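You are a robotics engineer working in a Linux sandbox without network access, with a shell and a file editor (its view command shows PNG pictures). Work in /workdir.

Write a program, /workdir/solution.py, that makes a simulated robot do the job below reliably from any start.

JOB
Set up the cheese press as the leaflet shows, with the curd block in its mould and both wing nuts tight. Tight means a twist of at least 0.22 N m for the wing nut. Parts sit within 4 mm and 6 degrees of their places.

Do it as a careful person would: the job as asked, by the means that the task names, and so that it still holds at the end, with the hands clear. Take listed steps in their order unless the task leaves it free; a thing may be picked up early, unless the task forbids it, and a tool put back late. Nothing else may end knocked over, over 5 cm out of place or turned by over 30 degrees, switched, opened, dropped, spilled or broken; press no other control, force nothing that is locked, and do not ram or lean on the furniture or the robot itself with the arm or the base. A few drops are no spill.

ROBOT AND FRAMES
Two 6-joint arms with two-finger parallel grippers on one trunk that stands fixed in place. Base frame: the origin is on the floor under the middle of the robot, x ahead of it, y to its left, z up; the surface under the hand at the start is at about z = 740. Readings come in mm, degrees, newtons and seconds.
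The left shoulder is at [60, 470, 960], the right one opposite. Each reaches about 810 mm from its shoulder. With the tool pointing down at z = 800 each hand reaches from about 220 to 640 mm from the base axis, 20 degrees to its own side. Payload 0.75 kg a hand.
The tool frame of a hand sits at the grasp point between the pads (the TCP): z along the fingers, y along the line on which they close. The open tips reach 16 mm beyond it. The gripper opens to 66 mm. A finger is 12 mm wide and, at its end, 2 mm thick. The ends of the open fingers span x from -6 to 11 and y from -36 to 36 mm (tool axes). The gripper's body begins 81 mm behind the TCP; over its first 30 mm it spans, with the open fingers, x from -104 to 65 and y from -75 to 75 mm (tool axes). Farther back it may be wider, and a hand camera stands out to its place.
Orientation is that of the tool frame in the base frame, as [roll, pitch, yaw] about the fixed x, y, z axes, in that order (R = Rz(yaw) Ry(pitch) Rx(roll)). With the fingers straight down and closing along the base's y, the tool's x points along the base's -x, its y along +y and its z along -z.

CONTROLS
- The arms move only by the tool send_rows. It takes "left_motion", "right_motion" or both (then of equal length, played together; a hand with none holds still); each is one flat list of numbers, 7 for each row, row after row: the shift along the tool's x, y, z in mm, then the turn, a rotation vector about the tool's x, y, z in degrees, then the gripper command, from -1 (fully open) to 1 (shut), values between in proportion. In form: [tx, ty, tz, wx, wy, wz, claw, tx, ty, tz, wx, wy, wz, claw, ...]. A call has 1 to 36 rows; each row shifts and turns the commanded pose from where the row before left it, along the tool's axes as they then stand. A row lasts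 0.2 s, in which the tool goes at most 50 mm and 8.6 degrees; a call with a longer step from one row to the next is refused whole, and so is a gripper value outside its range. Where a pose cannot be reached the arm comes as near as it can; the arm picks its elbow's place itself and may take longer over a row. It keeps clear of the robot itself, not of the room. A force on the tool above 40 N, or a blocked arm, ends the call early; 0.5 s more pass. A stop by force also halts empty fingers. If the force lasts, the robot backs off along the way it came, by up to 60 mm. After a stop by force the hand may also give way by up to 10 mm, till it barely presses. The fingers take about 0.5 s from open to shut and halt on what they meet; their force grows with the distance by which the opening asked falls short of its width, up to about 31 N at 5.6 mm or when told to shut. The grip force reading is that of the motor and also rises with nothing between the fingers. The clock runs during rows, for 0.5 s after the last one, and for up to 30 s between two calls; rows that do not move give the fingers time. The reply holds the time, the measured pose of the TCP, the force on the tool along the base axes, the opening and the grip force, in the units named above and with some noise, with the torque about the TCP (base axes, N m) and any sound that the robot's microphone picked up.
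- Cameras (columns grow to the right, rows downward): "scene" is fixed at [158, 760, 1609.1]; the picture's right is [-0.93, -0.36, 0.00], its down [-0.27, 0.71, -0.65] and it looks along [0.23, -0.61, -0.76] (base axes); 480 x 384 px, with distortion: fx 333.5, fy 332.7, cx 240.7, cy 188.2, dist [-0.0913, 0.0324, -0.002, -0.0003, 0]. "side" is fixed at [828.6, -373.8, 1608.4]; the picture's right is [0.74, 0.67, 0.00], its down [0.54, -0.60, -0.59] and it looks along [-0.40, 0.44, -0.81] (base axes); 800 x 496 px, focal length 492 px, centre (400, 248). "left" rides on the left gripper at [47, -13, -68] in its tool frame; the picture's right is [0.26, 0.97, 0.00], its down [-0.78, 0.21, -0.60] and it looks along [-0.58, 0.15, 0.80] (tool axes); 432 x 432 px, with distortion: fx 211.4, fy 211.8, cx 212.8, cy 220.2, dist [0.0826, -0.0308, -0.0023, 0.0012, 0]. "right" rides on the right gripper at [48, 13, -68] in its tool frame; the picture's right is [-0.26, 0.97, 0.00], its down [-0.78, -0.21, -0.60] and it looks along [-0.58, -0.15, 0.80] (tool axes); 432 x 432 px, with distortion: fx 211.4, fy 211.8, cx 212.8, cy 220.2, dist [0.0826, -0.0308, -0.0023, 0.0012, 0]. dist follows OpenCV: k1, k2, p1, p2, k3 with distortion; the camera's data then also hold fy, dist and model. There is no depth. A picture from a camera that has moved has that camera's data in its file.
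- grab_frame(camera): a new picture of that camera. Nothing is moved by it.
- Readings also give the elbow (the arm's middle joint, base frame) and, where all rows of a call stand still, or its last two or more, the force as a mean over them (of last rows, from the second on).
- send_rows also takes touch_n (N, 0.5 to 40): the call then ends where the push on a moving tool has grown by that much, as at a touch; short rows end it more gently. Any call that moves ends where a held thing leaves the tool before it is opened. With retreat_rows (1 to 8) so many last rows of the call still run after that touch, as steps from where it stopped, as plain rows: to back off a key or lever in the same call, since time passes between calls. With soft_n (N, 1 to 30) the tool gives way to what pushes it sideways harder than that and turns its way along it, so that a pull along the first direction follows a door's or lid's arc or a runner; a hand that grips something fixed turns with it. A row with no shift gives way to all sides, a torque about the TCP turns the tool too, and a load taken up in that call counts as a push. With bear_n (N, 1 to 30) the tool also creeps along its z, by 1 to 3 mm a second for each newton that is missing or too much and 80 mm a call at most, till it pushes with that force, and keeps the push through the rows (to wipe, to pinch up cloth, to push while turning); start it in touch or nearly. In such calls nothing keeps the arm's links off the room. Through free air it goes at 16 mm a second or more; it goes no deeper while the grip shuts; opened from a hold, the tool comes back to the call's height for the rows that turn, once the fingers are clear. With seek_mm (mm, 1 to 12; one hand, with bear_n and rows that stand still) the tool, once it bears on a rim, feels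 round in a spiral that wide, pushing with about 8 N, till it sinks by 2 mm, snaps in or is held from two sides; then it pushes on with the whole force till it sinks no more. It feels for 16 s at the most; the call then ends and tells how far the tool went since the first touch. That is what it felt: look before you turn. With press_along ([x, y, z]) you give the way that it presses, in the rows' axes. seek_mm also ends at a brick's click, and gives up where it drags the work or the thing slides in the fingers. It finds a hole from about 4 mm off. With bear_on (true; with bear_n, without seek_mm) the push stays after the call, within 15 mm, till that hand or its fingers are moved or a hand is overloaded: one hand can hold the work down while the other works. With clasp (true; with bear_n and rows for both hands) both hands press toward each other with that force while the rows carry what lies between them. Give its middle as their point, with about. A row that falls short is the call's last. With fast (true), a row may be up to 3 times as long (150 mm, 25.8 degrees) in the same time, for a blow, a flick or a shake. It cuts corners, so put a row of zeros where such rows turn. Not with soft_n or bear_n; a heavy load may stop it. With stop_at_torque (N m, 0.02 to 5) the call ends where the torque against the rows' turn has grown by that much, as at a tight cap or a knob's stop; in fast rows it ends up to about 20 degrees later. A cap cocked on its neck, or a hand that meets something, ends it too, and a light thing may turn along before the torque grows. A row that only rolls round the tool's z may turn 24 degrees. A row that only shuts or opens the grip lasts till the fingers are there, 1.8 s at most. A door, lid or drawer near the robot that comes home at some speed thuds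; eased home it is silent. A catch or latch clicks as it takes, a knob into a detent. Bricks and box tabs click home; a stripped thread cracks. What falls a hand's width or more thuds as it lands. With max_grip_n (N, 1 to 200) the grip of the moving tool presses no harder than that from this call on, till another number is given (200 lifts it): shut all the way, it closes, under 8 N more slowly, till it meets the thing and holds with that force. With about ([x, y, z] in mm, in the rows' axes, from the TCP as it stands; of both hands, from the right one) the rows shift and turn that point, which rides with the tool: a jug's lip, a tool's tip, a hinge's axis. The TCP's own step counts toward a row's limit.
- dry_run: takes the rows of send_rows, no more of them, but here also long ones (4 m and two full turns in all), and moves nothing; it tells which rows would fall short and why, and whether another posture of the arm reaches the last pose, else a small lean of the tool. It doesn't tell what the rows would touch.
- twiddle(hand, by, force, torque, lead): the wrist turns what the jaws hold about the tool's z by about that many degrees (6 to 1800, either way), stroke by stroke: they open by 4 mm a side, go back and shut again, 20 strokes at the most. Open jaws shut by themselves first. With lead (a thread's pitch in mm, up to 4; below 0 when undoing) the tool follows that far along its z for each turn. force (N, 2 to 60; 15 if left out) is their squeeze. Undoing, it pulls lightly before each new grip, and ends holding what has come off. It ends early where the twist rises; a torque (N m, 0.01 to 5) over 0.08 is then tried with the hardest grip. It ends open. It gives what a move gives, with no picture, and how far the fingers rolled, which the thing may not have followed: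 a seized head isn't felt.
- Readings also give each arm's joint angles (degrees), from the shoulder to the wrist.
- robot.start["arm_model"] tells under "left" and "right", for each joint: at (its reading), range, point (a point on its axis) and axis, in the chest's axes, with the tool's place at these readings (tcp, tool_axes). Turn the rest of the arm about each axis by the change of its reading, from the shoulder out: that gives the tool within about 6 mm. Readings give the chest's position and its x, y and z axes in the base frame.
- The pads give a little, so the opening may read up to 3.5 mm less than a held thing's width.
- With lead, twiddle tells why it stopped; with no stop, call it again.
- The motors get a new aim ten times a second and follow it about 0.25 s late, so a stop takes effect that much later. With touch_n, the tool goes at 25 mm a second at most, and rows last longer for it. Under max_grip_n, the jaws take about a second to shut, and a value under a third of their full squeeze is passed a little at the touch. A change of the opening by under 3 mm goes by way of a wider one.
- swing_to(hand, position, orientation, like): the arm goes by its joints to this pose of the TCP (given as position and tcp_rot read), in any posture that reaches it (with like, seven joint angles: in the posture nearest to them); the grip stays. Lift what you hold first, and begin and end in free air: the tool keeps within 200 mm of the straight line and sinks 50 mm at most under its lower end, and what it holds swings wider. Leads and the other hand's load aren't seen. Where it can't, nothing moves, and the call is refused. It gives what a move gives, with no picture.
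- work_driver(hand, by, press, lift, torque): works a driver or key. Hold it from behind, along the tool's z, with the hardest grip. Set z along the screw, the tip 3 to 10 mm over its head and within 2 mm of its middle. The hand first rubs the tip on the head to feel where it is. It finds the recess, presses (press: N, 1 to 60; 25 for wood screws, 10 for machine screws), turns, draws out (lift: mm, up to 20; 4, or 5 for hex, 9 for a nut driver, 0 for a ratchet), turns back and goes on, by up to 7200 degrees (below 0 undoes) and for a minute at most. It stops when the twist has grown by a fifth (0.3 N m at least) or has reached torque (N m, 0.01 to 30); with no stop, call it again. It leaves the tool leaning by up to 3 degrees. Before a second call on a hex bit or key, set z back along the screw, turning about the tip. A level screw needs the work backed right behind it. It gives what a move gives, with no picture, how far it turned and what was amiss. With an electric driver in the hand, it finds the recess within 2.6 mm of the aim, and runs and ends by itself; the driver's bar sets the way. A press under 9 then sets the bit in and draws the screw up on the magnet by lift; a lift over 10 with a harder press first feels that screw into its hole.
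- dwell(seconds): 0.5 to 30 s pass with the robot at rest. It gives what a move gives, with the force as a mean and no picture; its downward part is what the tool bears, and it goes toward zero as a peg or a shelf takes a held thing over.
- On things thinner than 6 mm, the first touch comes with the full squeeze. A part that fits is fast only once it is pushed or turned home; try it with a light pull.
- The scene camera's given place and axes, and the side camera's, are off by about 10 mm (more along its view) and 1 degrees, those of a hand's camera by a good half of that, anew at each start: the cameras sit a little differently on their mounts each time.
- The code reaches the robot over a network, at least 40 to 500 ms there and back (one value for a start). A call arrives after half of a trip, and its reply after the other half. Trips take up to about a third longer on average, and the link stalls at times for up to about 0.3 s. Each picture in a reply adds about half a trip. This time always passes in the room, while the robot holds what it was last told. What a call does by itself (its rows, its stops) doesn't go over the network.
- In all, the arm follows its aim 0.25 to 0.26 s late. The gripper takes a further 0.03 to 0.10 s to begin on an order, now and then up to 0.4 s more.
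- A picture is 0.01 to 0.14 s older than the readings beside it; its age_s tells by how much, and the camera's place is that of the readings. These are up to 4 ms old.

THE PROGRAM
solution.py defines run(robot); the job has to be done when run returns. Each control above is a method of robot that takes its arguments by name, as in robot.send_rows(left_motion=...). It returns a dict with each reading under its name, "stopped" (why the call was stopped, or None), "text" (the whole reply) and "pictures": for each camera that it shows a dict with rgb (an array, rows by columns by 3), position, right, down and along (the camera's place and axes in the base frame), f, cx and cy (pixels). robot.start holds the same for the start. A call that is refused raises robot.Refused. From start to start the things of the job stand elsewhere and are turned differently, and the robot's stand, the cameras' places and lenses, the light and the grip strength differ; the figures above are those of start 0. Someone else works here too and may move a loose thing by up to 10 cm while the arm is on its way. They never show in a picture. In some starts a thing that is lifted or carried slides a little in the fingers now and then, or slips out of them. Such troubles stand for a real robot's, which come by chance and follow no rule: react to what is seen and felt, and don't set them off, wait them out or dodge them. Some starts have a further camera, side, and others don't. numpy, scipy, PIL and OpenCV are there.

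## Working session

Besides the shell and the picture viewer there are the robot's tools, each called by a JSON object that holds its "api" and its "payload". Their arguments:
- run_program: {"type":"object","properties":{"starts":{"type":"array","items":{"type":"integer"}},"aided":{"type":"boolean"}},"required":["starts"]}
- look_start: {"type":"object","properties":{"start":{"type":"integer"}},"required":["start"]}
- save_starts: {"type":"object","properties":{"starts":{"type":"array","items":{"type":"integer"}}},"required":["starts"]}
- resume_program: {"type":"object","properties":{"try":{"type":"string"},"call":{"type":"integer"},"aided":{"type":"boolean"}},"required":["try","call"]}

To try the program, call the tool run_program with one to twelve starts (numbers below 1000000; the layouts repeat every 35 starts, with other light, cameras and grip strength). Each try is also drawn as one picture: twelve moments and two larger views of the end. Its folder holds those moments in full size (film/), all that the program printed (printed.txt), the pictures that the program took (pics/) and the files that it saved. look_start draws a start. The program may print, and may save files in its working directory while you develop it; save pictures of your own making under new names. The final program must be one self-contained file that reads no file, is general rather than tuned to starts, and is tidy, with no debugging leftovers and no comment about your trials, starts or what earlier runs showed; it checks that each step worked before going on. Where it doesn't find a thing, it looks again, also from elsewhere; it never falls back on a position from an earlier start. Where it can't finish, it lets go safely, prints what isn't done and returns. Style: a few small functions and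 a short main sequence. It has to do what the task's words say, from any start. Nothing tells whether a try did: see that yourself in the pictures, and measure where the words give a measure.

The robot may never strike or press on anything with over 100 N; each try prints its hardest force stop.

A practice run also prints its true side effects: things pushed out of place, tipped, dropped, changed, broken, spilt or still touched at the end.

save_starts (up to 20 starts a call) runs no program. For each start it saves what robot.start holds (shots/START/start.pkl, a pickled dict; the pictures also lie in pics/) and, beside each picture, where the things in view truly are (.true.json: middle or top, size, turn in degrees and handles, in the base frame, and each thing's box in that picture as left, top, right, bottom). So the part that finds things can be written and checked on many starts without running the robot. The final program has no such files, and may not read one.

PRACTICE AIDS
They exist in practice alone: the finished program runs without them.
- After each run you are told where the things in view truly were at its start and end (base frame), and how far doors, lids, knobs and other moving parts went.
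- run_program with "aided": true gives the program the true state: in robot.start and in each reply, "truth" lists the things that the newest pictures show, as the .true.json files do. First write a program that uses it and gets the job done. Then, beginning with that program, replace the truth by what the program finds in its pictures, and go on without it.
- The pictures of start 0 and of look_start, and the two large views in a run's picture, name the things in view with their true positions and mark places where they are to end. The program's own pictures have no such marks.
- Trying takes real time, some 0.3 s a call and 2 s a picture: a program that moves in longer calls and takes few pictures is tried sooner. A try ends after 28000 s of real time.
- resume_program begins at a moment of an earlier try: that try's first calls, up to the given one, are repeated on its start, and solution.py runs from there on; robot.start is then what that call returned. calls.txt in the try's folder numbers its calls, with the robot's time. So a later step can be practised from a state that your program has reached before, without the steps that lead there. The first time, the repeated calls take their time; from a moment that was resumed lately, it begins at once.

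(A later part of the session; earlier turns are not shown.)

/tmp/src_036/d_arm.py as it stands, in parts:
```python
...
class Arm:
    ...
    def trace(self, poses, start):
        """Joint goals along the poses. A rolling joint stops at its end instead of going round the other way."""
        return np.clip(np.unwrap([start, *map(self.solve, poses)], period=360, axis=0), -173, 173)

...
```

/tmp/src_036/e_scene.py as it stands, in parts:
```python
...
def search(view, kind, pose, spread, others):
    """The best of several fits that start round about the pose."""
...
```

```bash
cd /workdir; awk '$1>=716 && $1<=892' runs/037_start25/trace.txt | grep -v "aligned\|  move j6\|hunt" | cut -c1-150 | head -75
```

```text
 716    see nut [-0.3 0.2 -0.2 -0.3 -0.2 -0.1] q0.67 sh1.00 
 720    sunk [-2.5 0.9 0.5] F [-1.0 -0.3 2.0]
 725   insert
 728    held [-1.2 -0.1 1.9 -0.1 3.9 -0.1] w 16.9 q0.75 true[84.6 -3.3 208.0] y59 t1 err[0.5 1.2 2.4]
 728    see base [0.2 -0.0 0.1 -0.1 -0.0 0.0] q0.65 sh0.21 true[84.6 -3.3 208.0] y59 t1 err[0.5 1.0 2.2]
 730    held [-0.4 0.1 0.6 -0.0 0.6 -0.1] w 16.9 q0.79 true[83.2 -3.4 184.0] y59 t4 err[0.4 0.5 2.0]
 730    see base [-0.2 -0.1 -0.2 -0.1 -0.0 0.0] q0.55 sh0.22 true[83.2 -3.4 184.0] y59 t4 err[0.7 0.3 2.1]
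 731    sunk [2.7 -1.9 -2.3] F [1.3 3.3 4.2]
 738    trimmed [-9.1 4.1 -2.1]
 738    start_thread
 741     sunk [-9.9 5.5 -0.2] F [-1.0 4.9 7.4]
 743       start j6 166.6 [278.2 8.1 930.3] F[-4.6 -9.0 7.2] M0.11 lag 1.2 w16.2
 745    start_thread FAILED
 749    held [-0.0 0.0 1.0 1.5 7.3 23.6] w 15.9 q0.67 true[77.1 4.5 186.0] y87 t4 err[9.6 -3.3 2.4]
 749    see base [-0.2 -0.2 -0.1 0.0 0.0 -0.3] q0.16 sh0.20 true[77.1 4.5 186.0] y87 t4 err[9.6 -3.3 2.4]
 749    MISS [([332.0, -43.0, 827.0], -52.0, 0)]
 751    sunk [0.9 -0.2 0.0] F [-0.2 -1.1 0.9]
 758    trimmed [-0.1 0.9 -2.4]
 758    start_thread
 760     sunk [0.5 1.4 9.0] F [2.0 1.9 14.3]
 762       start j6 170.5 [275.8 17.2 935.5] F[-3.9 -7.5 0.5] M0.02 lag 0.7 w15.9
 764    start_thread FAILED
 767    held [1.2 -0.9 -1.0 -2.2 -3.1 0.4] w 15.9 q0.76 true[79.9 4.8 186.0] y63 t4 err[9.7 -3.3 1.2]
 767    see base [-0.0 -0.5 0.2 0.0 0.0 -0.5] q0.05 sh0.13 true[79.9 4.8 186.0] y63 t4 err[9.7 -3.3 1.2]
 768    sunk [-0.9 0.3 -2.6] F [1.2 2.8 1.2]
 769    trimmed [0.2 -0.0 -2.9]
 769    start_thread
 771     sunk [0.4 1.1 8.1] F [0.2 -0.6 15.1]
 773       start j6 168.9 [277.0 15.3 935.2] F[-3.6 -7.3 0.5] M0.00 lag 1.0 w15.9
 774    start_thread FAILED
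 777    held [-0.2 0.0 0.1 0.5 1.4 -0.6] w 15.9 q0.76 true[76.7 2.3 189.0] y62 t1 err[9.3 -2.5 1.4]
 777    see base [-0.0 -0.4 0.1 -0.0 0.0 -0.5] q0.11 sh0.16 true[76.7 2.3 189.0] y62 t1 err[9.3 -2.5 1.4]
 777    MISS [([332.0, -43.0, 827.0], -52.0, 0)]
 780    sunk [1.8 -0.0 -2.3] F [0.6 1.9 1.3]
 785    trimmed [-0.0 -0.4 -4.5]
 785    start_thread
 786     sunk [1.6 0.8 -0.2] F [1.5 -0.5 1.0]
 788       start j6 169.6 [266.4 26.6 928.7] F[-0.4 5.3 0.7] M-0.02 lag 0.7 w15.9
 792    start_thread FAILED
 795    held [0.3 -0.1 -0.5 0.3 -0.0 0.0] w 15.9 q0.77 true[80.6 -10.6 190.0] y59 t1 err[11.1 10.9 0.1]
 795    see base [-0.1 0.0 -0.1 -0.0 -0.0 0.2] q0.05 sh0.15 true[80.6 -10.6 190.0] y59 t1 err[11.1 10.9 0.1]
 795    MISS [([325.0, -47.0, 827.0], -48.0, 0)]
 796    sunk [-1.5 -0.4 -0.7] F [-2.5 -3.5 -2.5]
 797    trimmed [-0.4 0.3 2.0]
 797    start_thread
 801     sunk [2.7 -0.9 -1.6] F [2.5 1.9 0.6]
 803       start j6 169.0 [257.4 29.4 928.2] F[-6.9 -0.6 0.6] M0.05 lag 1.4 w15.9
 806    start_thread FAILED
 809    held [0.7 0.1 -0.4 -0.4 -5.2 1.3] w 15.9 q0.79 true[74.0 0.5 192.0] y64 t6 err[14.2 -1.5 -0.5]
 809    see base [0.1 -0.4 0.1 0.0 0.0 -0.4] q0.09 sh0.15 true[74.0 0.5 192.0] y64 t6 err[14.2 -1.5 -0.5]
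 809    MISS [([329.0, -40.0, 827.0], -52.0, 0)]
 811    sunk [-2.3 1.3 -1.3] F [3.3 4.8 0.2]
 818    trimmed [-0.9 0.4 -3.9]
 818    start_thread
 819     sunk [-0.1 1.4 -2.7] F [1.6 4.0 5.0]
 821       start j6 167.2 [263.3 27.9 926.9] F[-2.7 2.3 -1.3] M0.01 lag 0.7 w15.9
 823    start_thread FAILED
 824    !! Mishap the nut does not go in 
 825   put_down
 835    sunk [0.5 -1.6 1.1] F [-3.8 -7.1 25.1]
 839    see nut [-3.0 0.7 0.2 0.1 0.1 -1.2] q0.45 sh1.00 
 841   relocate base(334,-55,742|130 t0)
 843    see base [16.4 7.9 -0.5 -0.1 -0.3 2.0] q0.41 sh0.54 
 843    at base(317,-48,741|132 t0) [318.1 -47.9 828.7] {((329.0, -40.0, 827.0), -52.0, 0), ((323.0, -44.0, 827.0), -48.0, 0)}
 845   see base [-2.1 1.0 0.4 0.4 0.3 -0.3] q0.68 sh0.29 
 845   pick nut(268,-223,740|49 t0) R0 c0.3 ->(260,17,907|-168 t0)
 847    see nut [-0.2 -0.2 -0.5 -0.5 0.0 -0.1] q0.44 sh1.00 
 852    sunk [1.4 -2.2 -0.3] F [-0.9 -1.4 1.1]
 860   insert
 862    held [-1.3 -0.1 2.6 -0.5 4.0 -1.5] w 17.1 q0.75 true[96.8 4.4 211.0] y60 t1 err[-0.0 0.2 1.1]
 862    see base [0.1 0.1 0.0 0.0 -0.0 -0.0] q0.65 sh0.28 true[96.8 4.4 211.0] y60 t1 err[-0.1 0.2 1.1]
 864    held [-0.3 -0.0 0.5 -0.3 -0.1 -0.1] w 17.1 q0.78 true[89.1 1.8 183.0] y61 t5 err[0.0 -0.7 2.1]
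 864    see base [0.0 -0.6 -0.2 -0.1 -0.1 0.0] q0.59 sh0.19 true[89.1 1.8 183.0] y61 t5 err[0.3 -0.5 2.2]
 866    sunk [-4.4 2.0 -1.0] F [0.9 -1.3 1.3]
 873    trimmed [6.7 -2.8 -2.4]
```

```bash
cd /workdir; awk '$1>=715 && $1<=1010' runs/035_start89/trace.txt | grep  "see base\|persist\|pick\|!!\| at \|start j6\|sunk" | cut -c1-140 | head -70
```

```text
 716    sunk [-0.7 -0.7 -0.5] F [0.3 0.0 0.9]
 722     sunk [1.1 -2.9 8.7] F [-2.9 3.0 17.6]
 724       start j6 165.7 [294.0 23.3 931.8] F[-2.7 2.8 5.0] M0.06 lag 0.3 w17.1
 732    see base [-1.5 1.2 0.2 0.1 -0.1 -0.2] q0.42 sh0.21 true[-85.3 7.2 185.0] y0 t1 err[3.8 -0.8 2.2]
 733    sunk [1.2 -0.1 0.3] F [1.0 -2.0 1.0]
 742     sunk [1.3 -3.5 9.1] F [-0.3 0.9 15.2]
 744       start j6 167.1 [303.7 29.3 931.2] F[2.9 -4.4 4.5] M-0.01 lag -0.3 w17.1
 750    see base [-0.3 0.2 -0.1 0.1 0.0 0.1] q0.44 sh0.19 true[-85.9 6.4 187.0] y0 t2 err[3.4 -1.1 2.6]
 751    sunk [1.9 -1.0 1.0] F [2.0 -3.5 1.0]
 760     sunk [1.1 -2.1 9.0] F [-1.7 1.9 14.4]
 762       start j6 166.5 [297.8 31.2 931.6] F[0.3 -2.3 0.0] M-0.02 lag -0.7 w17.1
 768    see base [-0.2 0.1 -0.2 0.1 0.0 0.1] q0.45 sh0.20 true[-87.8 5.3 190.0] y0 t1 err[4.4 -0.9 2.1]
 772    sunk [-0.3 -0.4 -0.3] F [0.5 0.2 1.2]
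 777     sunk [0.4 -0.9 9.1] F [-1.1 2.2 13.5]
 779       start j6 166.4 [298.4 32.3 931.7] F[2.3 -3.4 -0.7] M-0.05 lag -0.4 w17.1
 785    see base [0.2 0.0 -0.1 0.1 0.1 -0.0] q0.45 sh0.19 true[-86.7 7.0 189.0] y0 t1 err[3.3 -0.8 2.0]
 787    sunk [1.3 1.8 0.7] F [0.8 -1.9 0.8]
 791     sunk [0.8 -2.0 9.5] F [-0.1 -1.0 12.7]
 793       start j6 166.3 [295.8 29.3 931.9] F[1.4 -2.5 -0.8] M0.04 lag -0.5 w17.1
 798    see base [0.0 0.2 -0.1 0.1 0.0 0.0] q0.45 sh0.19 true[-87.0 4.8 189.0] y0 t1 err[3.6 -0.3 2.1]
 801    sunk [-1.9 -1.9 0.9] F [0.3 0.0 1.1]
 808     sunk [0.5 -0.6 9.2] F [-1.3 0.8 14.0]
 810       start j6 166.2 [296.6 31.9 931.8] F[2.5 -5.5 2.6] M-0.03 lag -0.2 w17.1
 814    !! Mishap the nut does not go in 
 825    sunk [1.5 1.1 4.1] F [-7.1 9.7 28.5]
 834    see base [2.5 -5.6 0.5 -0.6 -0.4 0.1] q0.42 sh0.64 
 834    at base(345,-47,741|-54 t1) [345.0 -46.6 828.7] {((350.0, -49.0, 827.0), -55.0, 0)}
 837   see base [-0.5 4.0 0.5 0.4 0.2 -0.1] q0.53 sh0.26 
 837   pick nut(304,173,740|-52 t0) L0 c0.3 ->(293,25,905|66 t1)
 844    sunk [-0.9 -0.6 0.7] F [0.4 0.2 2.7]
 848    see base [-0.1 0.3 0.2 -0.0 -0.1 0.0] q0.55 sh0.27 true[-86.8 -0.2 213.0] y-60 t1 err[1.7 -1.8 0.7]
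 850    see base [0.0 -0.3 -0.1 -0.0 0.0 0.1] q0.56 sh0.24 true[-88.5 0.9 188.0] y-60 t1 err[1.7 -0.9 0.7]
 852    sunk [-0.6 -0.1 1.0] F [-1.0 0.6 0.4]
 861     sunk [1.6 -2.4 8.1] F [-1.0 3.3 17.8]
 863       start j6 165.5 [291.1 21.1 934.1] F[1.0 -5.1 2.9] M0.01 lag 0.2 w16.8
 870    see base [-1.6 1.3 0.1 0.1 -0.1 -0.2] q0.44 sh0.21 true[-84.0 3.9 187.0] y1 t1 err[3.8 -0.4 1.7]
 871    sunk [0.3 -1.0 -0.9] F [1.2 -3.0 0.6]
 880     sunk [0.8 -0.2 8.5] F [-1.3 2.8 16.5]
 882       start j6 165.7 [299.3 34.2 933.8] F[0.6 -0.8 -1.0] M-0.02 lag -0.3 w16.8
 888    see base [-0.4 0.2 -0.2 0.1 -0.0 0.0] q0.48 sh0.19 true[-89.2 5.1 188.0] y1 t1 err[4.5 -1.1 1.9]
 889    sunk [-0.7 1.4 -2.4] F [-0.6 0.9 -2.0]
 893     sunk [0.7 -2.1 8.8] F [-0.9 2.6 16.2]
 895       start j6 165.6 [296.5 30.9 934.8] F[0.7 -2.3 -0.1] M0.01 lag -0.2 w16.8
 901    see base [-0.1 0.2 -0.2 0.1 0.0 0.0] q0.47 sh0.20 true[-87.8 5.3 189.0] y0 t0 err[3.9 -0.9 2.0]
 905    sunk [0.5 0.7 -1.0] F [-0.7 2.3 1.2]
 914     sunk [0.2 -1.1 9.1] F [-1.6 2.8 14.6]
 916       start j6 166.2 [297.5 32.2 933.8] F[2.7 -4.7 3.9] M-0.01 lag -0.7 w16.8
 921    see base [0.1 -0.1 -0.2 0.1 0.1 0.0] q0.48 sh0.19 true[-89.5 6.5 189.0] y1 t1 err[4.8 -0.1 2.3]
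 923    sunk [0.8 2.8 -0.3] F [0.9 -1.9 0.5]
 932     sunk [0.6 -3.0 9.3] F [-0.8 2.1 14.6]
 934       start j6 166.1 [296.6 28.9 933.9] F[1.6 -2.0 -0.2] M0.00 lag -0.4 w16.8
 940    see base [0.1 -0.0 -0.2 0.0 0.0 0.1] q0.47 sh0.22 true[-86.8 3.4 191.0] y0 t1 err[3.4 -0.2 2.7]
 944    sunk [0.1 -1.8 -1.0] F [-0.1 1.9 -0.1]
 953     sunk [0.8 -1.3 9.2] F [-1.5 3.1 16.1]
 955       start j6 165.6 [299.4 31.5 933.7] F[2.3 -3.8 0.1] M0.00 lag -0.5 w16.8
 959    !! Mishap the nut does not go in 
 970    sunk [2.9 1.2 4.1] F [-4.3 5.6 18.9]
 979    see base [2.3 -5.4 0.2 -0.6 -0.1 0.1] q0.46 sh0.64 
 979    at base(345,-47,741|-54 t0) [345.0 -46.7 828.6] {((350.0, -49.0, 827.0), -55.0, 0)}
 982   see base [-0.9 4.1 0.4 0.3 0.1 0.0] q0.52 sh0.26 
 982   pick nut(305,174,740|-51 t0) L0 c0.3 ->(293,25,905|66 t0)
 992    sunk [4.7 -2.2 1.0] F [-0.6 1.9 1.9]
1004    see base [0.2 -0.0 -0.0 0.0 -0.1 -0.0] q0.65 sh0.26 true[-85.2 -1.4 212.0] y-60 t1 err[1.8 -1.6 1.9]
1006    see base [0.1 -0.3 -0.0 -0.0 0.0 -0.0] q0.60 sh0.21 true[-86.3 0.6 186.0] y-60 t2 err[1.3 -1.2 2.0]
1008    sunk [-0.4 -1.0 -0.6] F [0.7 -0.6 1.3]
```

```bash
cd /workdir; cat > /tmp/t4.py <<'EOF'
import re,glob,collections
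D=collections.defaultdict(list)
for f in sorted(glob.glob('/workdir/runs/0[23]*/trace.txt')):
    k=None; first=0
    for l in open(f):
        w=l.split()
        if len(w)>2 and w[1]=='pick': k=w[2].split('(')[0]
        if len(w)>1 and w[1]=='insert': first=1
        if len(w)>1 and w[1]=='held' and first:
            first=0; m=re.search(r'held \[(.*?)\].*true\[(.*?)\] y(-?\d+) t(\d+) err\[(.*?)\]',l)
            if m: c=[float(x) for x in m[1].split()]; e=[float(x) for x in m[5].split()]; D[k].append((min(int(m[4]),180-int(m[4])),round(c[4]),round(c[2]-e[2]),round(c[0])))
for k,v in D.items():
    print(k,len(v),'true tilt',sorted(collections.Counter(x[0] for x in v).items()))
    print('   est pitch',sorted(collections.Counter(abs(x[1]) for x in v).items()))
    print('   true slide z',sorted(collections.Counter(x[2] for x in v).items()))
    print('   big',[x for x in v if x[0]>3 or abs(x[2])>3])
EOF
python3 /tmp/t4.py
```

```text
grid 44 true tilt [(0, 6), (1, 25), (2, 8), (3, 1), (4, 1), (7, 3)]
   est pitch [(0, 30), (1, 5), (2, 2), (3, 3), (4, 1), (7, 2), (9, 1)]
   true slide z [(-3, 1), (-1, 4), (0, 4), (1, 15), (2, 19), (3, 1)]
   big [(7, -7, -1, -1), (7, -9, -3, 0), (4, -4, 0, 2), (7, -7, -1, 0)]
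mould 39 true tilt [(0, 12), (1, 21), (2, 4), (3, 1), (10, 1)]
   est pitch [(0, 25), (1, 6), (2, 6), (3, 1), (10, 1)]
   true slide z [(-14, 1), (-4, 2), (-3, 1), (-2, 2), (-1, 3), (0, 18), (1, 11), (2, 1)]
   big [(10, 10, -14, -7), (3, -3, -4, 1), (2, -2, -4, 1)]
curd 39 true tilt [(1, 18), (2, 13), (3, 5), (4, 2), (8, 1)]
   est pitch [(0, 12), (1, 14), (2, 9), (3, 3), (8, 1)]
   true slide z [(-2, 1), (-1, 2), (0, 6), (1, 8), (2, 14), (3, 3), (4, 2), (5, 2), (9, 1)]
   big [(1, -2, 4, 1), (8, 1, 1, -1), (1, -1, 5, -2), (1, -1, 4, 1), (3, -8, 9, 5), (1, 0, 5, -3), (4, -3, 0, 0), (4, -1, 0, -2)]
block 52 true tilt [(1, 27), (2, 21), (3, 3), (36, 1)]
   est pitch [(0, 17), (1, 19), (2, 14), (3, 1), (7, 1)]
   true slide z [(-8, 1), (-7, 1), (-2, 2), (-1, 28), (0, 18), (1, 2)]
   big [(36, 7, -8, -4), (2, 1, -7, 0)]
bar 38 true tilt [(0, 14), (1, 18), (2, 4), (3, 2)]
   est pitch [(0, 28), (1, 9), (2, 1)]
   true slide z [(-8, 1), (-6, 1), (-4, 3), (-3, 1), (-2, 2), (-1, 2), (0, 11), (1, 12), (2, 5)]
   big [(1, 0, -6, -1), (1, -1, -4, 1), (0, 0, -4, 0), (0, 0, -4, 0), (0, 0, -8, 1)]
sleeve 54 true tilt [(0, 13), (1, 36), (2, 5)]
   est pitch [(0, 14), (1, 20), (2, 18), (3, 2)]
   true slide z [(-4, 1), (-3, 1), (-2, 4), (-1, 9), (0, 16), (1, 12), (2, 9), (3, 1), (4, 1)]
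   big [(1, -1, 4, -1), (2, 2, -4, -1)]
nut 54 true tilt [(0, 10), (1, 38), (2, 4), (3, 2)]
   est pitch [(0, 4), (1, 17), (2, 18), (3, 5), (4, 6), (5, 1), (6, 1), (11, 1), (12, 1)]
   true slide z [(-1, 1), (0, 6), (1, 17), (2, 25), (3, 5)]
   big []
```

```bash
cd /workdir; for s in 23 24 25 27 28 30; do echo "== $s"; awk '/persist topple/{f=1} f' runs/037_start$s/trace.txt | grep "pick nut\|push nut\| at nut\|!! \|see nut\|sunk\|put_down\|STOP" | awk '/pick nut|push nut/{printf "\n"; p=1; n=0} / at nut/{p=0; printf " AT%s", substr($0,index($0,"at nut")+6,24)} p&&n<7{n++; $1=(n==1?$1:""); printf "%s", $0}' | sed 's/see nut//; s/ q0.*sh[0-9.]*//; s/ F \[[^ ]* [^ ]* /F/g; s/!! Mishap//; s/pick nut//' | tr -s ' ' | grep -v "t[0-2]) [LR][0-9]* " | cut -c1-230; done
```

```text
== 23

581 (443,-221,753|-119 t60) R120 c27.6 ->(450,-220,740|-147 t0) [-0.3 1.6 -0.2 -1.7 -0.6 -3.5]ap the nut was not caught AT(437,-223,749|142 t90) [
610 push nut(437,-223,749|142 t90) [-0.3 1.5 0.2 -1.1 -0.2 1.8] sunk [-0.8 -0.6 0.5]F0.9] AT(390,-250,749|125 t90) [
637 (390,-250,749|125 t90) R90 c31.5 ->(330,-310,740|-149 t0) [0.9 0.7 0.5 0.6 -0.9 1.4]ap the nut was not caught AT(386,-250,749|149 t90) [
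673 push nut(386,-250,749|149 t90) [0.2 0.8 -0.6 -1.3 0.1 4.1] sunk [-0.9 1.0 0.8]F1.9] AT(397,-280,749|126 t90) [
700 (397,-280,749|126 t90) R90 c30.1 ->(420,-250,740|-104 t0) [0.8 -0.8 -0.9 0.5 0.1 -1.3] sunk [2.2 -0.4 3.4]F23.3] put_down sunk [-2.0 0.1 0.8]F8.9] AT(419,-249,749|77 t90) [4
739 push nut(419,-249,749|77 t90) [-0.4 -1.3 -0.1 -0.1 0.1 -0.0] sunk [-2.6 -1.2 -0.4]F1.3] AT(372,-219,753|-124 t60) 
767 (372,-219,753|-124 t60) R150 c44.9 ->(390,-430,740|7 t0) [0.7 0.9 1.3 5.1 -0.6 0.1]ap the nut was not caught AT(385,-224,749|111 t90) [
799 push nut(385,-224,749|111 t90) [-0.5 -0.7 0.7 -0.4 0.7 -1.2] sunk [-0.2 0.3 -1.3]F5.1] AT(355,-204,753|-168 t60) 
828 (355,-204,753|-168 t60) R130 c33.6 ->(450,-310,740|-158 t0) [0.7 -0.3 -0.6 -1.4 -0.1 3.8] sunk [2.7 1.4 0.8]F2.8] put_down sunk [1.3 -0.4 -0.1]F3.2] AT(433,-301,749|166 t90) [
869 (433,-301,749|166 t90) R90 c30.1 ->(480,-250,740|-17 t0) [-0.1 -0.6 0.8 1.0 1.2 0.8]ap the nut was not caught AT(442,-319,749|116 t90) [
898 (442,-319,749|116 t90) R90 c33.6 ->(450,-310,740|-158 t0) [0.5 -1.0 -0.8 0.1 0.1 -2.4] sunk [0.6 0.5 3.0]F25.1] put_down sunk [-1.4 3.2 0.1]F7.7] AT(447,-300,753|-158 t60) 
936 (447,-300,753|-158 t60) R90 c23.1 ->(420,-280,740|-152 t0) [-0.9 0.8 -0.3 0.3 0.3 -1.8] sunk [0.3 2.0 1.0]F7.1] put_down sunk [-1.2 0.5 0.7]F7.8] AT(421,-281,749|-154 t90) 
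972 (421,-281,749|-154 t90) R90 c30.0 ->(480,-310,740|-114 t0) [0.1 1.4 -0.2 2.3 1.1 -1.6] sunk [2.0 -1.3 2.1]F18.7] put_down sunk [-1.1 2.1 0.3]F8.0] AT(474,-306,753|-114 t60) 
1012 (474,-306,753|-114 t60) R70 c13.6 ->(510,-310,740|-160 t0) [-2.9 1.1 -1.6 1.3 0.6 -1.7] sunk [0.9 -1.4 0.3]F3.5] put_down sunk [3.8 -1.3 3.3]F16.0] AT(516,-314,740|20 t0) [51
== 24

752 (423,-300,753|-153 t60) R90 c23.5 ->(330,-280,740|35 t0) [-0.0 0.9 -0.7 -1.3 -0.6 0.1] sunk [1.3 1.2 0.8]F4.1] put_down sunk [-5.2 -3.6 -0.0]F4.8] AT(319,-284,749|-152 t90) 
794 (319,-284,749|-152 t90) R90 c29.6 ->(330,-280,740|-145 t0) [0.4 -0.0 -0.5 2.7 -0.6 -0.2]ap the nut was not caught AT(342,-276,749|119 t90) [
825 (342,-276,749|119 t90) R90 c33.8 ->(360,-310,740|-152 t0) [0.6 0.4 0.4 2.7 -0.8 2.6] sunk [1.3 -0.4 2.6]F32.0] put_down sunk [-3.6 5.0 0.1]F9.9] AT(360,-305,753|-136 t60) 
861 (360,-305,753|-136 t60) R70 c14.2 ->(420,-310,740|-156 t0) [-0.2 -0.3 -0.6 1.5 1.7 -2.1]ap the nut was not caught AT(395,-322,753|136 t60) [
897 (395,-322,753|136 t60) R80 c18.7 ->(420,-310,740|24 t0) [-0.5 1.6 0.9 1.3 0.3 -0.6] sunk [2.0 -0.8 0.6]F29.8] put_down sunk [2.6 1.0 3.3]F20.4] AT(425,-312,740|-156 t0) [
1047 (507,-366,749|141 t90) R90 c30.0 ->(480,-340,740|-28 t0) [-0.9 0.9 0.5 0.7 -1.4 1.8]ap the nut was not caught AT(518,-364,749|143 t90) [
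1094 (518,-364,749|143 t90) R90 c34.2 ->(420,-400,740|-169 t0) [-1.2 0.6 0.3 3.1 -2.0 3.6]ap the nut was not caught AT(509,-365,749|172 t90) [
1127 (509,-365,749|172 t90) R90 c38.0 ->(510,-340,740|-119 t0) [1.1 -0.9 -0.9 3.1 0.6 1.3]ap the nut was not caught AT(520,-404,749|18 t90) [5
1151 push nut(520,-404,749|18 t90) [-0.4 -1.7 -0.5 1.1 -0.5 -0.4] sunk [-1.4 0.2 -0.3]F2.0] AT(480,-388,749|43 t90) [4
1178 (480,-388,749|43 t90) R90 c29.6 ->(480,-430,740|-175 t0) [-0.8 -0.9 -0.5 1.7 0.3 -4.0]ap the nut was not caught AT(476,-388,749|12 t90) [4
1208 (476,-388,749|12 t90) R90 c34.1 ->(510,-370,740|-167 t0) [0.9 1.9 0.7 1.8 -0.8 1.4]ap the fingers do not get round the nut AT(476,-388,749|12 t90) [4
1229 (476,-388,749|12 t90) R90 c38.3 ->(450,-340,740|-117 t0) [1.3 2.1 0.2 2.3 -1.0 2.0]ap the fingers do not get round the nut AT(476,-388,749|12 t90) [4
1250 push nut(476,-388,749|12 t90) [-0.7 -1.8 -0.7 2.5 -0.6 0.1] sunk [-0.5 2.0 -0.1]F1.0] AT(423,-372,749|17 t90) [4
1278 (423,-372,749|17 t90) R90 c32.5 ->(480,-340,740|-163 t0) [1.0 1.2 0.4 1.6 -1.3 2.6]ap the nut is too far for this grip
1280 push nut(423,-372,747|-161 t88) [-0.9 0.7 -1.1 -2.0 1.5 -2.1] sunk [0.0 2.3 0.4]F1.2] AT(427,-338,749|-94 t90) [
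1422 (427,-338,749|-94 t90) R90 c29.8 ->(450,-310,740|-158 t0) [-0.3 -0.2 -0.6 0.4 0.8 -0.4]ap the nut was not caught AT(424,-340,749|-108 t90) 
1486 (424,-340,749|-108 t90) R90 c34.1 ->(450,-310,740|-68 t0) [-0.8 -0.2 -0.7 0.7 1.8 -3.1]ap the fingers do not get round the nut AT(424,-340,749|-109 t90) 
1544 (424,-340,749|-109 t90) R90 c37.8 ->(360,-310,740|28 t0) [0.2 1.1 -1.1 -0.7 -0.8 -0.2]ap the nut was not caught !! Stuck the nut was not caught
== 25

576 (447,-355,753|162 t60) R70 c13.8 ->(480,-310,740|-159 t0) [-1.4 -0.2 -1.3 1.4 0.5 -1.1]ap the nut was not caught AT(469,-364,749|38 t90) [4
605 (469,-364,749|38 t90) R90 c33.7 ->(480,-370,740|-122 t0) [-0.1 0.5 -0.4 2.7 -0.5 -0.7] sunk [1.4 -1.2 2.7]F20.8] put_down sunk [-1.1 -0.6 0.8]F5.3] AT(482,-369,749|58 t90) [4
639 (482,-369,749|58 t90) R90 c29.8 ->(450,-400,740|10 t0) [0.2 0.8 -0.2 2.8 0.3 -2.7] sunk [1.0 -0.6 1.7]F15.9] put_down sunk [0.2 -2.5 0.0]F4.2] AT(450,-407,753|-170 t60) 
677 (450,-407,753|-170 t60) R70 c14.0 ->(390,-430,740|7 t0) [-1.0 0.2 0.3 1.2 0.7 -2.0] sunk [1.7 -0.4 0.5]F4.7] put_down sunk [4.9 1.1 0.5]F10.0] AT(394,-429,740|11 t0) [39
== 27

611 (468,-246,753|143 t60) R100 c24.6 ->(450,-310,740|-113 t0) [-0.8 1.7 0.7 0.6 0.5 -3.4] sunk [-0.1 -2.4 0.6]F1.6] put_down sunk [0.0 2.4 -0.7]F8.1] AT(448,-308,753|-114 t60) 
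650 (448,-308,753|-114 t60) R70 c13.9 ->(480,-250,740|-152 t0) [-1.7 -0.0 -0.3 1.4 1.4 -2.2] sunk [1.9 0.2 0.8]F4.6] put_down sunk [2.3 2.8 0.8]F9.1] AT(480,-247,740|31 t0) [48
== 28

== 30

488 (484,-263,749|-24 t90) R90 c30.3 ->(510,-280,740|-112 t0) [-0.0 0.2 -0.1 3.2 0.5 0.8]ap the part has left the fingers AT(508,-285,749|106 t90) [
523 (508,-285,749|106 t90) R90 c30.0 ->(420,-340,740|20 t0) [1.5 -0.8 -1.3 1.0 -1.1 1.9]ap the part has left the fingers AT(507,-302,740|-54 t0) [5
```

```bash
cd /workdir; wc -l src/*.py dev/*.py
```

```text
    86 src/a_geometry.py
   116 src/b_shapes.py
   204 src/c_view.py
   221 src/d_arm.py
   152 src/e_hunt.py
   119 src/e_scene.py
   228 src/f_plan.py
   550 src/g_work.py
    15 dev/c1.py
     5 dev/c2.py
    12 dev/c3.py
    10 dev/crop.py
    53 dev/d_arm0.py
    39 dev/dv.py
    16 dev/e1.py
    17 dev/e2.py
    22 dev/e3.py
     6 dev/e4.py
    14 dev/e5.py
    13 dev/e6.py
    18 dev/e7.py
    13 dev/ed.py
    13 dev/errs.py
    24 dev/ev.py
     6 dev/g1.py
    13 dev/g2.py
    12 dev/g3.py
    26 dev/h1.py
    12 dev/h2.py
     9 dev/h3.py
    15 dev/h4.py
    17 dev/h5.py
    10 dev/h6.py
    17 dev/h7.py
    17 dev/h8.py
    23 dev/ht.py
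    84 dev/hunt0.py
   133 dev/hunt1.py
    55 dev/i1.py
    21 dev/k1.py
    33 dev/kin0.py
    30 dev/lib0.py
    18 dev/mock0.py
    65 dev/mock1.py
    12 dev/montage.py
    45 dev/n1.py
    11 dev/n2.py
    15 dev/n3.py
    15 dev/n4.py
    46 dev/p1.py
    12 dev/p2.py
    23 dev/p3.py
    10 dev/pics.py
    19 dev/pl.py
    18 dev/s1.py
    18 dev/s2.py
    26 dev/t1.py
    23 dev/t2.py
    18 dev/t3.py
    27 dev/t4.py
    28 dev/t5.py
    34 dev/t6.py
    34 dev/t7.py
    29 dev/t8.py
    14 dev/truth.py
    14 dev/u1.py
    16 dev/u2.py
    25 dev/u3.py
    26 dev/u4.py
   146 dev/vis0.py
    14 dev/vm.py
    10 dev/vw.py
   133 dev/x_common.py
    88 dev/x_drop.py
    22 dev/x_lie.py
    59 dev/x_nut.py
    37 dev/x_servo.py
    16 dev/x_strip.py
     6 dev/x_t.py
    18 dev/x_tight.py
  3689 total
```

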